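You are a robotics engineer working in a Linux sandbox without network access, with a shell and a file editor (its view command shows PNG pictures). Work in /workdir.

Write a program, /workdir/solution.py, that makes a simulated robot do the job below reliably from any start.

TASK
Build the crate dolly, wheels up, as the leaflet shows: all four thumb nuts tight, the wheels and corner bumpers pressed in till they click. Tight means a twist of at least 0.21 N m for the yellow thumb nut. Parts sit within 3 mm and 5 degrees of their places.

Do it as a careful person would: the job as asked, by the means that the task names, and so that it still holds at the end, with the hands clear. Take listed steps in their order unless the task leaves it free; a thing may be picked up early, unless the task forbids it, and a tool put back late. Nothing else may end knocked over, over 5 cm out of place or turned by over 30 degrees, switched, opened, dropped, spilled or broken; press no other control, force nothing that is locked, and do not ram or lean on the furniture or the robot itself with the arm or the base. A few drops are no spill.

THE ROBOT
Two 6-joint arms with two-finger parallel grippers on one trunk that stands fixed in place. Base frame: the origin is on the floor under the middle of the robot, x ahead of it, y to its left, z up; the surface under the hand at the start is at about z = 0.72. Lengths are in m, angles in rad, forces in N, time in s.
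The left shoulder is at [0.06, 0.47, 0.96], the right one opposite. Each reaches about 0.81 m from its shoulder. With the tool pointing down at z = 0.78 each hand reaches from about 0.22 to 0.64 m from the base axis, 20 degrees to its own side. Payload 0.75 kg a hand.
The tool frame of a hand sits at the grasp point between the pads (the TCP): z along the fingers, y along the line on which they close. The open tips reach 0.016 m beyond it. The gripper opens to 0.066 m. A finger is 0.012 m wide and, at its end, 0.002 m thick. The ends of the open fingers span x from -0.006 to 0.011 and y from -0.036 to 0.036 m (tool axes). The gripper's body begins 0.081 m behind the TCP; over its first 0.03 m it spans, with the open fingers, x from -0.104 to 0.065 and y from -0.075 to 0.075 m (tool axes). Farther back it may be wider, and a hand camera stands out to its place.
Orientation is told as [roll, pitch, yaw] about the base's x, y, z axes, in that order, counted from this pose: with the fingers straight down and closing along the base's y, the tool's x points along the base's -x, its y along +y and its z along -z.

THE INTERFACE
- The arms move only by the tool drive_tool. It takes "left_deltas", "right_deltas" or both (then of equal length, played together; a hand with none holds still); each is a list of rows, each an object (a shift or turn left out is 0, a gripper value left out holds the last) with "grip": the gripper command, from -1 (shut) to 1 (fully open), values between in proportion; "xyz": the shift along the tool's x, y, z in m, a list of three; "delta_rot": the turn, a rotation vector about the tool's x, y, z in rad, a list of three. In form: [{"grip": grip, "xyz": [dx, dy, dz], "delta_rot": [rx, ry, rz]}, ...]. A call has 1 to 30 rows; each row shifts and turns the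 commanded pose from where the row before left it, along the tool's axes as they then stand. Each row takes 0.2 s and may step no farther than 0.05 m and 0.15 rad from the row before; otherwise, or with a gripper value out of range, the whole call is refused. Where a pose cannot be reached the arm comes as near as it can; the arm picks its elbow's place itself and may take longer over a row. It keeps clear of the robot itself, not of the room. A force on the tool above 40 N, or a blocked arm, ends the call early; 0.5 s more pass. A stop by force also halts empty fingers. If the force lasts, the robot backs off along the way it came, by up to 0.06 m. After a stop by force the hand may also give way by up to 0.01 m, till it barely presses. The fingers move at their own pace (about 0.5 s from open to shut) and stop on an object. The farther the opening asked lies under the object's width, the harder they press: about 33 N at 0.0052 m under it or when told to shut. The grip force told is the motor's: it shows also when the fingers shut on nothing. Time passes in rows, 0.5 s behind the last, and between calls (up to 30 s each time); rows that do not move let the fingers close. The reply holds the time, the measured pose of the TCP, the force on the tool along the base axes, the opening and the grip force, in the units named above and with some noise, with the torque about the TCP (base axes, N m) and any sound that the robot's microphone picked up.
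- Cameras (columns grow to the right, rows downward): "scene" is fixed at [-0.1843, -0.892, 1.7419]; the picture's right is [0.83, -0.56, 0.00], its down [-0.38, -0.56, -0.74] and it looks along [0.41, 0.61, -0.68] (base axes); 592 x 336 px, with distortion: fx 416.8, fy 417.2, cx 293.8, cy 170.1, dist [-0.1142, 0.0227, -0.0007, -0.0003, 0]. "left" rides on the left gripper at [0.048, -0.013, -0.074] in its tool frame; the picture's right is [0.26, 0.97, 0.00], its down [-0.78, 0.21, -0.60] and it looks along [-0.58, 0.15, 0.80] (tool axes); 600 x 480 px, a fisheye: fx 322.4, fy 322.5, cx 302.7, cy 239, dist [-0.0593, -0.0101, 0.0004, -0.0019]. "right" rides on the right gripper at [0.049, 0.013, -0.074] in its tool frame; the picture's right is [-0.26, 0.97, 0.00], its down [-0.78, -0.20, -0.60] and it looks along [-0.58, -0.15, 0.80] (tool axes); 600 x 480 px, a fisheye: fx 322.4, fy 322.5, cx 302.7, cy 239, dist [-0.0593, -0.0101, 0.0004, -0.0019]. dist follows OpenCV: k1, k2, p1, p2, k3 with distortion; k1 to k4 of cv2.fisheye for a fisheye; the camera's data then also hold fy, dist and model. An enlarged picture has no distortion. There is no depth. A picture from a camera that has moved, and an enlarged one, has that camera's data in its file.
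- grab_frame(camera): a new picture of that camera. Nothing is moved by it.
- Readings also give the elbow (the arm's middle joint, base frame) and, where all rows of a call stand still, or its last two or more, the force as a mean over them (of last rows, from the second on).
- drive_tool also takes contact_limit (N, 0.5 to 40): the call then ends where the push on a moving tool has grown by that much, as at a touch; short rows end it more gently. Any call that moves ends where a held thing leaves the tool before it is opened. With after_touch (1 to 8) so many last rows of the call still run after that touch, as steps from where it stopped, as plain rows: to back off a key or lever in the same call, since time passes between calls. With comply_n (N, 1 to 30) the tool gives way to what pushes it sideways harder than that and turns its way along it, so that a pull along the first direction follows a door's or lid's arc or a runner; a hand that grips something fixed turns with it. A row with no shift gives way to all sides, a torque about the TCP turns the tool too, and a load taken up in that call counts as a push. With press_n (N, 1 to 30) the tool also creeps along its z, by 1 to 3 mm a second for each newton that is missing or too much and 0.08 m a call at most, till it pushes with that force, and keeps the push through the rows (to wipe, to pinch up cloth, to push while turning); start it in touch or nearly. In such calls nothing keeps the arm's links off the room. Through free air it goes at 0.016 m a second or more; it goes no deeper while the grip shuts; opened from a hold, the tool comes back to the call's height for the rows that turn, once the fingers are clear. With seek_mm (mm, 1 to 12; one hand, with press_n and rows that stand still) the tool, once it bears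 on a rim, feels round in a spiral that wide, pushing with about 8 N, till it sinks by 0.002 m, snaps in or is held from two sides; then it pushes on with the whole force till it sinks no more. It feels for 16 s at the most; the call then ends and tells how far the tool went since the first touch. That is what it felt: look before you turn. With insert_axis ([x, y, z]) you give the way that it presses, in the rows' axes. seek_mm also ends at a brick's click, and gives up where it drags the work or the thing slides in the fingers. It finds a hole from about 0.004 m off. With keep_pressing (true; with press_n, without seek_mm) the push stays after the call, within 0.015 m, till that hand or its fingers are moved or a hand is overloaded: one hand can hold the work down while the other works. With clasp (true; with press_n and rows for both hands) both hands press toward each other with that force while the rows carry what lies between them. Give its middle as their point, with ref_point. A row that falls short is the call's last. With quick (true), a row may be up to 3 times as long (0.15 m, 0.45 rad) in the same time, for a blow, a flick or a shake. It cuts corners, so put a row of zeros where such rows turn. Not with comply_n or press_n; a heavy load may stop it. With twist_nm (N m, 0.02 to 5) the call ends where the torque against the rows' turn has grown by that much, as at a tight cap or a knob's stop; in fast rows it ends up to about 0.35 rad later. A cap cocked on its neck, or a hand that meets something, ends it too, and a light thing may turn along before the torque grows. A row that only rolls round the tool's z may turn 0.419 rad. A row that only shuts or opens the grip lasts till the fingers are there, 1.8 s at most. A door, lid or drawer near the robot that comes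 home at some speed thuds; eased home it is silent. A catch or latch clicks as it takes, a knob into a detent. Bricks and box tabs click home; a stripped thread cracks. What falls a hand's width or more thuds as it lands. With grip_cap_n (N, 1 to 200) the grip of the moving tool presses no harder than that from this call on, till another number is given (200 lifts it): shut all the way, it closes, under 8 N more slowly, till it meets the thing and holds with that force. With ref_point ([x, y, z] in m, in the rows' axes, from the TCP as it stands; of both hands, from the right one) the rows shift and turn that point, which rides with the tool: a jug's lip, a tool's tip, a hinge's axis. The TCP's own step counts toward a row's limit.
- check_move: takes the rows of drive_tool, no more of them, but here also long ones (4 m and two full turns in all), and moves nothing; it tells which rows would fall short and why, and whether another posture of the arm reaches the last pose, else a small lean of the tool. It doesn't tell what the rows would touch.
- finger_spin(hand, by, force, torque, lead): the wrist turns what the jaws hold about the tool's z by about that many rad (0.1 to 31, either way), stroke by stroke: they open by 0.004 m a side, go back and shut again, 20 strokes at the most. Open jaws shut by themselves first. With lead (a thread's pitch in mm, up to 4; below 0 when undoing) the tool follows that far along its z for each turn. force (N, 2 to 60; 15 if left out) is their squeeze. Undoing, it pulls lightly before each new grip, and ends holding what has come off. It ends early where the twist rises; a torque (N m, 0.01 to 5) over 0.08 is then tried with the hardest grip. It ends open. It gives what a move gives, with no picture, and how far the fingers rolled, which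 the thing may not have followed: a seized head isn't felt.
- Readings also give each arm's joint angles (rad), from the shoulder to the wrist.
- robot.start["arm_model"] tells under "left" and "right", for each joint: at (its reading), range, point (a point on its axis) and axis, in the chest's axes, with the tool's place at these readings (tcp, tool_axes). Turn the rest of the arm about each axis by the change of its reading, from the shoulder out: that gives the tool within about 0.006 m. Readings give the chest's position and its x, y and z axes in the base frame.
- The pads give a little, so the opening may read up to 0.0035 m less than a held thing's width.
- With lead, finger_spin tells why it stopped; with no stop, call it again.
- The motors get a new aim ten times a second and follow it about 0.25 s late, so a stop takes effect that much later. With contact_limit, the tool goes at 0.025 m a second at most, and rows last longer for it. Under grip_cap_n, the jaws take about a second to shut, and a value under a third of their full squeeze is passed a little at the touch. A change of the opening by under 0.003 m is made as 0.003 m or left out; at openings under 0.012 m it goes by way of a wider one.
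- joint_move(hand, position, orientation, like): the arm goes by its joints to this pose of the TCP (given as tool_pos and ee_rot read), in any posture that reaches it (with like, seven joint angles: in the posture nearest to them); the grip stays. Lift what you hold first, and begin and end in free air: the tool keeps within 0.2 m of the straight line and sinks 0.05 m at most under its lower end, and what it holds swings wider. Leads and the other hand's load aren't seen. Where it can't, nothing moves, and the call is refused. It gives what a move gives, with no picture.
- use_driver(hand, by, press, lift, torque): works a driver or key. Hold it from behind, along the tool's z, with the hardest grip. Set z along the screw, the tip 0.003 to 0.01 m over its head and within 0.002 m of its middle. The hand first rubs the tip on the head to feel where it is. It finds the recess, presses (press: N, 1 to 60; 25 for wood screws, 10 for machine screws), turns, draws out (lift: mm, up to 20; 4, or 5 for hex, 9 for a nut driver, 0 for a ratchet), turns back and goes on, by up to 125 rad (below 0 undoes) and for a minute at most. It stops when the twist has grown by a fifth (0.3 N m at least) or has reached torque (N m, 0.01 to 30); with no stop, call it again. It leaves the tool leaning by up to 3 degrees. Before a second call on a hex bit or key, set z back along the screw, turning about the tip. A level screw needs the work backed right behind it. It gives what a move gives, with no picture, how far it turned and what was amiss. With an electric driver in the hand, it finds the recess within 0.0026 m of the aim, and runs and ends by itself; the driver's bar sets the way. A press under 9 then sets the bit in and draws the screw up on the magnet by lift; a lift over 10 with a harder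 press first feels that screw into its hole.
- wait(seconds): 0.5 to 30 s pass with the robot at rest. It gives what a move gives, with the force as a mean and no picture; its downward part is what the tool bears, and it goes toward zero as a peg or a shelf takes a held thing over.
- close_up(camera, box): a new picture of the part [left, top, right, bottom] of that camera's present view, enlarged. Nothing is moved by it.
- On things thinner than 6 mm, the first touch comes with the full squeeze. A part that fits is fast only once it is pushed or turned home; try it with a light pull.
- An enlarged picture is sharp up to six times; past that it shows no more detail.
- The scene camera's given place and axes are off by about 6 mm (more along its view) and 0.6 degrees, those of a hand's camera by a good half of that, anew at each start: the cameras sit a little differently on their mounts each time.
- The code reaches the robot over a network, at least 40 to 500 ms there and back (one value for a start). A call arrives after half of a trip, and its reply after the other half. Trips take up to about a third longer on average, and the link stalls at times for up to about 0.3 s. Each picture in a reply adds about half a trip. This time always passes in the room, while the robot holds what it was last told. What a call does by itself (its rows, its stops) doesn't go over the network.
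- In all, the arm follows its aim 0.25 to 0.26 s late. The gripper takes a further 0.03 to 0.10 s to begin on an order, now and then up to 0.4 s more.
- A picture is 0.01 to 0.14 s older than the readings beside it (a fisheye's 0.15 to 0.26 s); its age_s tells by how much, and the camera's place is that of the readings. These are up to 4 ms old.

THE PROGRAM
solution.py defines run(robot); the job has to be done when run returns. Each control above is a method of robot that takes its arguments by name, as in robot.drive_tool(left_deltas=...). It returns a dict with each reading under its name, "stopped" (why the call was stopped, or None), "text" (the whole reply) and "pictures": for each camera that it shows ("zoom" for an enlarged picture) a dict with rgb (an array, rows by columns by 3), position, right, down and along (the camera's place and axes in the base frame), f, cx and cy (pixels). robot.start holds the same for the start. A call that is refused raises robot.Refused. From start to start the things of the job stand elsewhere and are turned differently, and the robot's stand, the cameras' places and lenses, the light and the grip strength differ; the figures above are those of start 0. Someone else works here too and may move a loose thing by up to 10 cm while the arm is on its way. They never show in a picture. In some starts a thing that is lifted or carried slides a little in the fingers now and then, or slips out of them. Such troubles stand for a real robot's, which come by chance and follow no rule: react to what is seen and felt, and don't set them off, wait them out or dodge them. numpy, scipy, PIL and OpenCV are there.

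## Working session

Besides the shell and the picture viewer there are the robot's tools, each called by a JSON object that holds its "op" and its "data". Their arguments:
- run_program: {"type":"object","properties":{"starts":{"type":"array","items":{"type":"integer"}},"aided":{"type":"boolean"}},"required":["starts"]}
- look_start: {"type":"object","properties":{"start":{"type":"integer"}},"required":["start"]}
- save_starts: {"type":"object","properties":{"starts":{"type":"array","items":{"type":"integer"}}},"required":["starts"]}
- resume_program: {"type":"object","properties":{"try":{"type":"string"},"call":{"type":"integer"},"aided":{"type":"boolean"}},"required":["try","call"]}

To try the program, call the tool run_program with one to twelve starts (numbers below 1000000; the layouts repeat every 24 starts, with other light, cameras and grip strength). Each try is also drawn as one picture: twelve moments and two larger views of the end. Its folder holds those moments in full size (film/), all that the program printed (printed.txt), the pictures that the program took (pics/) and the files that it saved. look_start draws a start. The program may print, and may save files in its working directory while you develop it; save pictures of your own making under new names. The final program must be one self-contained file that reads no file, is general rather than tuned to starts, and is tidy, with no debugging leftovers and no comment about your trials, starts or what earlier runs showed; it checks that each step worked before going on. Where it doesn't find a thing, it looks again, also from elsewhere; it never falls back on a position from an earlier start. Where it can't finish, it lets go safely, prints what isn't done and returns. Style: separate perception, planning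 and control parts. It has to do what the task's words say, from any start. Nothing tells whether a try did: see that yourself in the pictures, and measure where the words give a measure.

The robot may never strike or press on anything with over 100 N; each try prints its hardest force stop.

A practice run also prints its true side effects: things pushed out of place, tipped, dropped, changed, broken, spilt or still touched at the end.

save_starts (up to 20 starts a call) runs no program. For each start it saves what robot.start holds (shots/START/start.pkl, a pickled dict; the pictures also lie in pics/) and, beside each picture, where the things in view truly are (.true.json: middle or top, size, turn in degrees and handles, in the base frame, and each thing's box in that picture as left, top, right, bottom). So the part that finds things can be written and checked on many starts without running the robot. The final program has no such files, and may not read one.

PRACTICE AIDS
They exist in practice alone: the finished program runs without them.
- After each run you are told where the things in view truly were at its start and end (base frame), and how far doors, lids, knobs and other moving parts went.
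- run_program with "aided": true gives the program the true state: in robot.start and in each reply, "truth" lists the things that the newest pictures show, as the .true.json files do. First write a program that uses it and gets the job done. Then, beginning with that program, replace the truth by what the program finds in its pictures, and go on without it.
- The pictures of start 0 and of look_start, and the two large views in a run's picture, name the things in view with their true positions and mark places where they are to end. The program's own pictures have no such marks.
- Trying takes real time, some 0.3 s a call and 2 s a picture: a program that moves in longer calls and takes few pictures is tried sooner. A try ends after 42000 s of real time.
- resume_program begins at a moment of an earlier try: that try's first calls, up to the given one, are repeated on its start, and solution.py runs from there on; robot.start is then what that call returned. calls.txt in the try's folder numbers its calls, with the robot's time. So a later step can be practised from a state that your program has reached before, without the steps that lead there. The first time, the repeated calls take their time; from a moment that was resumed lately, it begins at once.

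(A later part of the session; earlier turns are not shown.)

View /workdir/tmp/a.png

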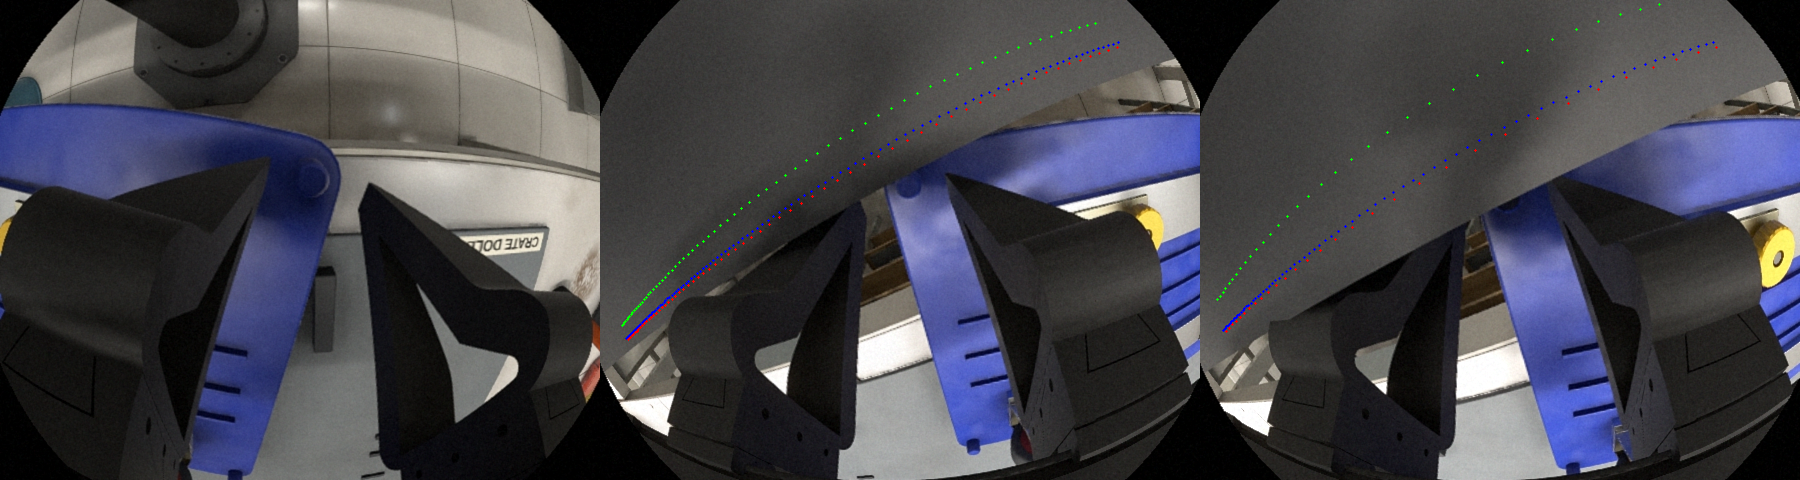

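```bash
cd /workdir; wc -l src/*.py; cat src/p9_work.py
```

```text
    23 src/dev.py
    34 src/devarm.py
    62 src/devfit.py
    27 src/devlog.py
    68 src/devparts.py
    66 src/devtail.py
   106 src/devx.py
    91 src/p0_base.py
   187 src/p10_job.py
   138 src/p1_shape.py
   175 src/p1b_kit.py
    82 src/p2_kin.py
   292 src/p3_view.py
   120 src/p4_belief.py
   132 src/p4b_world.py
   210 src/p5_hand.py
   375 src/p6_sight.py
   173 src/p7_room.py
   465 src/p8_plan.py
   480 src/p9_work.py
    31 src/replay.py
    21 src/xlog.py
  3358 total
from p6_sight import *
from p8_plan import *
from contextlib import suppress
# ======================================================================
# Control: the skills
# ======================================================================

class Mover:
    """Takes the hands through free air, one at a time while the other waits at its side."""

    def __init__(self, rig, world):
        self.rig, self.world = rig, world

    def parking(self, hand):
        return tool_pose(0, 0, (0.3, math.copysign(0.5, hand.chain.shoulder[1]), 0.94))

    def park(self, hand):
        if not hand.parked:
            self.go(hand, self.parking(hand))
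            hand.parked = True

    def go(self, hand, goal):
        relief, hand.parked = Relief(self.world), False
        tools = route(hand, hand.tool, goal, relief)
        if not tools:
            legs = route(hand, hand.tool, self.parking(hand), relief), route(hand, self.parking(hand), goal, relief)
            if not all(legs):
                raise Trouble("there is no free way for the hand")
            tools = legs[0] + legs[1]
        hand.trim *= 0.5
        hand.follow(tools, still=2)
        if np.linalg.norm(hand.miss(goal)[:3]) > 14 * MM:
            note("LARGE MISS", hand.miss(goal) * 1000)  #D
            hand.restart()
        note("go", hand.side, len(tools), goal[:3, 3] * 1000, "lean %.0f" % (angle_between(goal[:3, 2], -EZ) / DEG), "q", hand.q * 10, "miss", hand.miss(goal) * 1000)  #D

    def travel(self, hand, goal):
        for other in self.rig.hands.values():
            if other is not hand:
                self.park(other)
        self.go(hand, goal)

    def hover(self, hand, goal):
        """Travel to a pose from which the hand is to go down."""
        goal = within_reach(hand.chain, goal)
        self.travel(hand, goal)
        hand.settle(goal, within=3.5 * MM, turn_within=0.04, tries=3)

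    def rise(self, hand, height):
        hand.move(within_reach(hand.chain, shifted(hand.tool, height * EZ)), step=0.008, free=False)


class Skill:
    def __init__(self, rig, world, sight, mover):
        self.rig, self.world, self.sight, self.mover = rig, world, sight, mover

    def touched_deck(self, hard=False):
        """The deck lies loose: it may have slid a little, or rocked on the blocks."""
        self.rig.belief.loosen("deck", spreads(2, 0.4, 0.008, 0.012) if hard else spreads(0.7, 0.1, 0.002, 0.004))

    def verify(self, view, seat, rise):
        """The pose on the deck of the seat's part, which must show there at about this height."""
        frame, support = self.sight.refit(view, seat.part, spreads(1, 2, 0.015, 0.015),
                                          self.world.deck @ shifted(seat.local, rise * EZ))
        local = inverse(self.world.deck) @ frame
        note("  verify", seat.kind, seat.name, np.array(seat.misfit(local)) * 1000)  #D
        if support < Sight.GONE or not seat.holds(local):
            self.world.forget(seat.part)
            raise Trouble(f"the {seat.name} {seat.kind} is not on its seat")
        return local


class Carrying(Skill):
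    """Picks a part up and puts it on a seat or down at a spot."""

    ENTRIES = {"brace": STUD_HEIGHT, "fork": STUD_HEIGHT - BRACE_THICKNESS, "wheel": 34 * MM, "bumper": PEG_HEIGHT,
               "nut": STUD_HEIGHT - BRACE_THICKNESS - PLATE_THICKNESS}
    TRIES = {"brace": (8, 0.7), "fork": (8, 0.6), "nut": (12, 0.4), "wheel": (4, 0.7), "bumper": (4, 0.7)}
    TAIL_HOLE = np.array([0, STUD - PIN, 0])
    LAG = 3.5 * MM

    def run(self, step):
        self.pick(step.hand, step.part, step.grip, step.turn)
        if step.seat:
            self.insert(step.hand, step.seat)
        else:
            self.put_down(step.hand, step.spot)

    def pick(self, hand, part, grip, turn):
        def goal(rise=0.0):
            return shifted(self.world.frame(part) @ PICK_TURNS[part.kind][turn] @ grip.tool, rise * EZ)

        def find(within):
            if not self.sight.locate(self.sight.look(hand), part, within):
                self.world.forget(part)
                raise Trouble(f"the {part.kind} is no longer there")
            if pose_costs(hand, part.kind, goal()[None], grip.fingers, relief, slack=4 * MM)[0] == np.inf:
                raise Trouble(f"the {part.kind} lies otherwise than it seemed")

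        relief, skewed = Relief(self.world, [part]), turn >= len(SYMMETRIES[part.kind])
        hand.grip(grip.opening + 8 * MM * skewed)
        self.mover.hover(hand, goal(HOVER))
        find(4)
        hand.move(goal(16 * MM), step=0.01)
        find(1.5)
        hand.settle(goal(12 * MM), within=1.2 * MM, weights=(1, 1, 0.4), tries=3)
        hand.move(goal(), step=0.004)
        hand.settle(goal(), within=1 * MM, tries=2)
        note("  at grip", hand.miss(goal()) * 1000)  #D
        hand.grip(0)
        note("  gripped", hand.width * 1000, hand.squeeze)  #D
        if not -(7.5 if part.kind == "bumper" else 4) * MM < hand.width - grip.width < (6 if skewed else 1.5) * MM:
            self.let_go(hand, grip.opening)
            part.score *= 0.8
            raise Trouble(f"the fingers did not close on the {part.kind}")
        self.world.put(part, hand.tool @ inverse(grip.tool) if skewed else self.world.frame(part), hand.side)
        part.local[:3, 3] -= EY * carry(part.local, MIDDLES[part.kind] * (0, 0, 1))[1]
        hand.load, hand.held_width, part.width = part, min(hand.width, grip.width), grip.width
        self.mover.rise(hand, 30 * MM)

    def let_go(self, hand, opening):
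        hand.release(opening)
        hand.load = None
        self.mover.rise(hand, 35 * MM)

    def turned_for(self, hand, carrier, local):
        """Of the poses of the load that look the same as this one, that which suits the hand best."""
        part = hand.load
        costs = grip_costs(hand, part.kind, self.world.carrier_frame(carrier) @ local, Relief(self.world),
                           [Grip(inverse(part.local), part.width)], slack=4 * MM)[0]
        if costs.min() == np.inf:
            raise Trouble(f"the {part.kind} cannot be put there as it is held")
        return local @ SYMMETRIES[part.kind][costs.argmin()]

    def check_hold(self, hand, goal, within):
        """Look at the load and the deck, and make sure that the load can go on as it is now held."""
        part, held = hand.load, hand.load.local
        view = self.sight.look_at_deck(hand)
        hand.check_load()
        if not self.sight.locate_load(view, within):
            raise Trouble(f"the {part.kind} does not show in the hand")
        if np.linalg.norm(twist_between(held, part.local)[3:]) > 0.15:
            note("  SWUNG", twist_between(held, part.local) * 1000)  #D
            self.mover.rise(hand, 18 * MM)
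        if pose_costs(hand, part.kind, goal(0)[None], finger_points(hand.width), Relief(self.world), 5 * MM)[0] == np.inf:
            raise Trouble(f"the {part.kind} has slid too far in the hand")

    def approach(self, hand, carrier, local):
        """Bring the load over its place; gives the tool's pose for any height over that."""
        local = self.turned_for(hand, carrier, local)

        def goal(rise):
            return self.world.carrier_frame(carrier) @ shifted(local, rise * EZ) @ inverse(hand.load.local)

        self.mover.hover(hand, goal(HOVER))
        return goal

    def insert(self, hand, seat):
        """Try round the seat in a growing spiral, and against the drift that the misses show.

        A fork is aimed a little short, as a tail that catches swings up between the pads and slides outwards.
        """
        def aimed(rise):
            return shifted(goal(rise), self.world.deck[:3, :3] @ (offset - drift))

        part, clicks = hand.load, self.rig.clicks
        entry, rest = self.ENTRIES[seat.kind], UNFASTENED[seat.kind] * (seat.kind == "nut")
        tries, spacing = self.TRIES[seat.kind]
        drift = -0.4 * MM * seat.local[:3, 1] * (seat.kind == "fork")
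        goal = self.approach(hand, "deck", seat.local)
        self.check_hold(hand, goal, 3)
        for attempt in range(tries):
            offset = spacing * MM * math.sqrt(attempt) * about_z(2.4 * attempt)[:, 0]
            hand.move(aimed(entry + 5 * MM), step=0.006, free=not attempt)
            self.check_hold(hand, goal, 1.5 if attempt else 0.8)
            if not self.line_up(hand, aimed, seat):
                continue
            if self.enter(hand, aimed, seat, rest):
                break
            note("  MISS", attempt, "offset", offset * 1000, "drift", drift * 1000, "landing", self.landing(part, seat) * 1000)  #D
            drift = np.clip(drift + 0.4 * (self.landing(part, seat) - offset) * (1, 1, 0), -1.5 * MM, 1.5 * MM)
        else:
            raise Trouble(f"the {seat.name} {seat.kind} does not go on")
        self.world.seat(part, seat, rest)
        seat.done |= self.rig.clicks > clicks
        self.let_go(hand, part.width + 13 * MM)
        self.touched_deck(hard=seat.kind in PRESS_OPENINGS)
        self.verify(self.sight.look_at_deck(hand), seat, rest)

    def on_deck(self, part):
        return inverse(self.world.deck) @ self.world.frame(part)

    def landing(self, part, seat):
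        """On the deck: how far the hole that goes on first is from its place."""
        hole = self.TAIL_HOLE * (seat.kind == "fork")
        return carry(self.on_deck(part), hole) - carry(seat.local, hole)

    def line_up(self, hand, goal, seat):
        """Settle just over the seat; tells whether the load is near enough to go down."""
        tool = goal(self.ENTRIES[seat.kind] + 2.3 * MM)
        point = carry(hand.load.local, self.TAIL_HOLE * (seat.kind == "fork"))
        hand.settle(tool, within=0.6 * MM, turn_within=0.01, weights=(1, 1, 0.3), tries=6, point=point)
        note("  lined up", hand.miss(tool, point) * 1000)  #D
        return np.linalg.norm(hand.miss(tool, point)[:2]) < 2 * MM

    def enter(self, hand, goal, seat, rest):
        """Go down from just over the seat; tells whether the load has reached its rest."""
        height = self.ENTRIES[seat.kind]
        if seat.kind == "fork":
            if not self.hook_tail(hand, goal, seat):
                return False
            height -= 5 * MM
        self.lower(hand, goal, seat, height - 5.5 * MM, rest)
        self.check_hold(hand, goal, 1.5)
        note("  down", np.array(seat.misfit(self.on_deck(hand.load))) * 1000, hand.force)  #D
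        return seat.holds(self.on_deck(hand.load), slack=1.8)

    def hook_tail(self, hand, goal, seat):
        """Sway the hole in a fork's tail down over its stud; tells whether it went on."""
        frame, entry = self.world.deck @ seat.local, self.ENTRIES["fork"]
        depths = np.arange(-1, 7.1, 0.5)
        sways = np.interp(depths, (2, 3, 4.5, 6, 7), (0, 1.3, -1.3, 1.3, 0)) * MM / (PIN - STUD)
        hand.follow([twisted(goal(entry - depth * MM), np.r_[0, 0, 0, sway * frame[:3, 2]], frame[:3, 3])
                     for depth, sway in zip(depths, sways)], free=False)
        self.touched_deck()
        self.check_hold(hand, goal, 1.6)
        landing = self.landing(hand.load, seat)
        note("  hooked", landing * 1000, np.array(seat.misfit(self.on_deck(hand.load))) * 1000, hand.force)  #D
        return landing[2] < entry - 2.2 * MM and math.hypot(*landing[:2]) < 3 * MM

    def lower(self, hand, goal, seat, first, rest):
        """Go down in stages as far as the load follows; for a wheel or a bumper that does not, feel for the way in."""
        def lag(rise):
            return self.on_deck(hand.load)[2, 3] - seat.local[2, 3] - rise

        last = rest - 3 * MM
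        for rise in np.linspace(first, last, math.ceil((first - last) / (8 * MM)) + 1):
            if lag(rise) > 0:
                hand.move(goal(rise), step=0.002, free=False)
            note("  lower", rise * 1000, "lag", lag(rise) * 1000, hand.force)  #D
            if lag(max(rise, rest)) > self.LAG and seat.kind in PRESS_OPENINGS:
                hand.seek(-self.world.deck[:3, 2])
                note("  SEEK", lag(rise) * 1000, (self.on_deck(hand.load) - seat.local)[:2, 3] * 1000, hand.force)  #D
                self.touched_deck(hard=True)
                if lag(max(rise, rest)) < self.LAG:
                    dragged = self.landing(hand.load, seat) * (1, 1, 0)
                    self.rig.belief.frames["deck"] = self.world.deck @ pose(0.7 * dragged)
            if lag(max(rise, rest)) > self.LAG:
                break
        self.touched_deck()

    def put_down(self, hand, spot):
        part = hand.load
        goal = self.approach(hand, spot.carrier, spot.local)
        view = self.sight.look_at_deck(hand) if spot.carrier == "deck" else self.sight.look(hand)
        hand.check_load()
        self.sight.locate_load(view, 3)
        if strain(hand.chain, goal(0), 5 * MM) == np.inf:
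            raise Trouble(f"the {part.kind} has slid too far in the hand")
        hand.move(goal(10 * MM), step=0.008)
        hand.settle(goal(8 * MM), within=1.2 * MM, weights=(1, 1, 0.4), tries=3)
        hand.move(goal(-2 * MM), step=0.003, free=False)
        self.world.put(part, self.world.frame(part), spot.carrier)
        part.regrips += 1
        self.let_go(hand, part.width + 13 * MM)
        if not self.sight.locate(self.sight.look(hand), part, 3):
            self.world.forget(part)

    def abandon(self, hand):
        """Lower the load, turned as it is, at the lowest place nearby, and let go."""
        part, relief = hand.load, Relief(self.world)
        points = np.vstack([carry(part.local, PART_POINTS[part.kind]), finger_points(hand.width), BODY_POINTS[hand.side]])
        shifts = table_grid(0.02, (-0.1, -0.1), (0.11, 0.11)).reshape(-1, 3) * (1, 1, 0)
        tools = np.array([shifted(hand.tool, shift) for shift in shifts])
        tools[:, 2, 3] -= relief.gaps(tools, points, Relief.ROOMY)
        fitting = np.isfinite(strain(hand.chain, tools, 6 * MM)) & self.world.over_mat(tools[:, :3, 3], -0.03)
        tool = tools[np.argmin(tools[:, 2, 3] + 0.1 * np.linalg.norm(shifts, axis=1) + ~fitting)]
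        with suppress(Trouble):
            self.mover.travel(hand, within_reach(hand.chain, shifted(tool, 25 * MM * EZ)))
        with suppress(Trouble):
            hand.move(shifted(hand.tool, -relief.gaps(hand.tool, points, Relief.TIGHT) * EZ), step=0.005, free=False)
        self.world.forget(part)
        self.let_go(hand, part.width + 13 * MM)


class Nudging(Skill):
    """Tips a fallen fork over with the shut fingers."""

    def run(self, step):
        hand, part = step.hand, step.part
        hand.grip(FULL_WIDTH)
        self.mover.hover(hand, shifted(self.world.frame(part) @ step.start, HOVER * EZ))
        found = self.sight.locate(self.sight.look(hand), part, 4)
        start, end = self.world.frame(part) @ step.start, self.world.frame(part) @ step.end
        self.world.forget(part)
        if found:
            hand.grip(0)
            hand.move(shifted(start, 15 * MM * EZ), step=0.008)
            hand.settle(shifted(start, 12 * MM * EZ), within=1.5 * MM, tries=3)
            hand.move(start, step=0.004)
            hand.move(end, step=0.003, free=False)
            self.mover.rise(hand, 50 * MM)


class Screwing(Skill):
    """Runs a nut down with the wrist, stroke by stroke, till the wrist feels it grow tight."""

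    PITCH, OPENING, UNSURE = 1.25 * MM, 42 * MM, 2.2 * MM
    ROLL, LONG_STEP, SHORT_STEP = 2.7, 0.3, 0.08
    SEATED = 0.2
    TIGHT = {1: 0.48, 2: 0.41, 4: 0.36}

    def run(self, step):
        hand, seat = step.hand, step.seat
        hand.grip(self.OPENING)
        self.mover.hover(hand, self.tool(hand, seat, -self.ROLL, HOVER))
        self.measure(hand, seat)
        hand.move(self.tool(hand, seat, -self.ROLL, 14 * MM), step=0.01)
        height, stalls = self.measure(hand, seat), 0
        hand.settle(self.tool(hand, seat, -self.ROLL, 12 * MM), within=1.5 * MM, weights=(1, 1, 0.4), tries=3)
        hand.move(self.tool(hand, seat, -self.ROLL), step=0.004)
        while stalls < 3 and not self.stroke(hand, seat, height):
            hand.settle(self.tool(hand, seat, self.ROLL), within=2.5 * MM, turn_within=0.2, tries=2)
            hand.follow(self.turning(hand, seat, self.ROLL, -self.ROLL), quick=True)
            before, height = height, self.measure(hand, seat)
            stalls += before - height < 0.25 * self.PITCH
        self.mover.rise(hand, 35 * MM)
        seat.leeway += 0.5 * MM
        if stalls == 3 or self.measure(hand, seat) > 1.8 * MM + seat.leeway:
            seat.part.twists = []
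            raise Trouble(f"the {seat.name} nut does not run home")
        seat.done = True

    def measure(self, hand, seat):
        """How far the nut still is above its seat."""
        local = self.verify(self.sight.look_at_deck(hand), seat, seat.misfit(seat.part.local)[1])
        seat.part.local = shifted(seat.local, max(0, seat.misfit(local)[1]) * EZ)
        return seat.misfit(local)[1]

    def tool(self, hand, seat, roll, rise=0.0):
        """The tool round the nut, with the last joint at this angle."""
        frame = self.world.deck @ shifted(seat.part.local, rise * EZ)
        return frame @ spinning_pose((hand.chain.solve(frame @ spinning_pose(0))[5] - roll) / DEG)

    def turning(self, hand, seat, start, end, sink=0.0):
        shares = np.linspace(0, 1, math.ceil(abs(end - start) / 0.4) + 1)[1:]
        return [self.tool(hand, seat, start + share * (end - start), -sink * share) for share in shares]

    def stroke(self, hand, seat, height):
        """Grip the nut and turn it, at one go as far as it is sure to run free; tells whether it is tight."""
        roll = np.clip((height - self.UNSURE) / self.PITCH * 2 * math.pi - self.ROLL, -self.ROLL, self.ROLL)
        hand.settle(self.tool(hand, seat, -self.ROLL), within=0.9 * MM, turn_within=0.015, tries=3)
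        hand.grip(0)
        note("  on nut", hand.width * 1000, hand.miss(self.tool(hand, seat, -self.ROLL)) * 1000)  #D
        try:
            if roll > -self.ROLL:
                hand.follow(self.turning(hand, seat, -self.ROLL, roll, 1 * MM), free=False, force=-2 * EZ, quick=True)
                note("  free", roll, hand.miss(self.tool(hand, seat, roll)) * 1000, hand.force, -hand.torque[2] * -1)  #D
            return self.tighten(hand, seat, roll)
        finally:
            hand.release(self.OPENING)
            self.touched_deck(hard=roll < self.ROLL)

    def tighten(self, hand, seat, roll):
        """Turn by feel to the end of the stroke, bearing down so that the deck stays; tells whether it is tight."""
        twists, deck, turned = seat.part.twists, self.world.deck, 0.0
        step = self.SHORT_STEP
        while roll < self.ROLL:
            roll = min(roll + step, self.ROLL)
            hand.follow([self.tool(hand, seat, roll, -1 * MM)], free=False, force=-(10 + 8 * ramp(turned, 0.01, 0.05)) * EZ)
            twists.append(-hand.torque @ hand.tool[:3, 2])
            note("  turn %.2f lag %.0f twist %.2f" % (roll, (hand.goal - hand.q)[5] * 1000, twists[-1]), hand.force, hand.width * 1000, hand.miss(self.tool(hand, seat, roll))[:3] * 1000)  #D
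            if twists[-1] > self.SEATED:
                self.touched_deck()
                self.rig.belief.loosen_about("deck", self.world.frame(seat.part)[:3, 3], 0.3 * step)
                self.sight.look_at_deck(hand)
                turned = -twist_between(deck, self.world.deck)[5]
                note("  turned", turned * 1000)  #D
            if self.is_tight(twists, turned):
                return True
            step = self.SHORT_STEP if max(twists[-2:]) > self.SEATED else self.LONG_STEP
        return False

    def is_tight(self, twists, turned):
        """By the hardest twists felt, or by the deck's going round with the nut."""
        return (any(np.greater(twists, twist).sum() >= count for count, twist in self.TIGHT.items())
                or turned > 0.06 and max(twists) > 0.39 - 0.7 * turned)


class Pressing(Skill):
    """Presses a wheel or a bumper home with the fingertips till it clicks."""

    FORCES = (10, 17, 23, 28, 32, 36)
    MOST_FORCE, MOST_PRESSES = 33, 3

    def run(self, step):
        hand, seat = step.hand, step.seat

        def goal(rise):
            return self.world.deck @ pose(seat.local[:3, 3] + rise * EZ) @ step.tool

        hand.grip(PRESS_OPENINGS[seat.kind])
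        self.mover.hover(hand, goal(20 * MM))
        self.verify(self.sight.look_at_deck(hand), seat, 0.0)
        hand.settle(goal(5 * MM), within=1 * MM, weights=(1, 1, 0.4), tries=4)
        hand.move(goal(0), step=0.003, free=False)
        clicks = self.rig.clicks
        for force in self.FORCES:
            hand.follow([goal(0)], free=False, force=-force * self.world.deck[:3, 2], point=(TIP_MIDDLE, 0, TIP))
            note("  press", force, hand.force, hand.torque, "miss", hand.miss(goal(0), (TIP_MIDDLE, 0, TIP)) * 1000, self.rig.clicks - clicks)  #D
            if self.rig.clicks > clicks or hand.force[2] > self.MOST_FORCE:
                break
        seat.done = self.rig.clicks > clicks
        hand.move(goal(0), step=0.01, free=False)
        self.touched_deck(hard=True)
        self.mover.rise(hand, 25 * MM)
        if not seat.done:
            seat.silent_presses += 1
            seat.done = seat.silent_presses >= self.MOST_PRESSES
            raise Trouble(f"the {seat.name} {seat.kind} has not clicked")


class Shifting(Skill):
    """Moves the deck with both hands by its near pegs, with that edge raised over the blocks."""

    TILT, PEG_WIDTH, OPENING = 0.11, 11.4 * MM, 30 * MM

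    def run(self, step):
        world, hands = self.world, list(self.rig.hands.values())
        for hand in hands:
            self.mover.park(hand)
        for hand in hands:
            self.reach(hand, peg_hold(hand, step.pitch))
        self.rig.drive({hand: [] for hand in hands}, 0, 0)
        note("  pegs", [hand.width * 1000 for hand in hands])  #D
        holds = {hand: inverse(world.deck) @ hand.tool for hand in hands}
        start = self.station(holds)
        try:
            if any(abs(hand.width - self.PEG_WIDTH) > 3 * MM for hand in hands):
                raise Trouble("the fingers did not close on the pegs")
            self.lead(holds, lifted_deck(start, self.TILT), 0.004)
            self.lead(holds, lifted_deck(step.station, self.TILT), 0.006)
            self.lead(holds, lifted_deck(2 * np.array(step.station) - self.station(holds), self.TILT), 0.002)
        finally:
            self.set_down(holds)

    def reach(self, hand, hold):
        def goal(rise):
            return self.world.deck @ shifted(hold, rise * EZ)

        hand.grip(self.OPENING)
        self.mover.go(hand, within_reach(hand.chain, goal(HOVER)))
        self.sight.look_at_deck(hand)
        hand.move(goal(16 * MM), step=0.008)
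        self.sight.look_at_deck(hand)
        hand.settle(goal(14 * MM), within=1.2 * MM, tries=3)
        hand.move(goal(0), step=0.004)
        hand.settle(goal(0), within=1 * MM, tries=2)

    def station(self, holds):
        """Where the deck is on the mat, by the hands that hold it."""
        return np.mean([(inverse(self.world.mat) @ hand.tool @ inverse(hold))[:2, 3] for hand, hold in holds.items()], axis=0)

    def lead(self, holds, local, step):
        frames = line(self.world.deck, self.world.mat @ local, step, 0.012)
        self.rig.belief.frames["deck"] = frames[-1]
        self.rig.drive({hand: hand.aims([frame @ hold for frame in frames]) for hand, hold in holds.items()})
        note("  lead", self.station(holds) * 1000, [(hand.miss(frames[-1] @ hold) * 1000, hand.force) for hand, hold in holds.items()])  #D

    def set_down(self, holds):
        station = self.station(holds)
        resting = resting_deck(station)
        self.lead(holds, twisted(resting, np.r_[0, 0, -1 * MM, 0, 0, 0]), 0.004)
        self.rig.drive({hand: [hand.relaxed()] for hand in holds}, 1, self.OPENING)
        self.rig.belief.place("deck", self.world.mat @ resting, spreads(3, 1, 0.012, 0.01))
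        for hand in holds:
            self.mover.rise(hand, 50 * MM)
        for hand in holds:
            self.sight.look_at_deck(hand)
        note("  deck at", twist_between(resting, inverse(self.world.mat) @ self.world.deck) * 1000, "from", station * 1000)  #D
```

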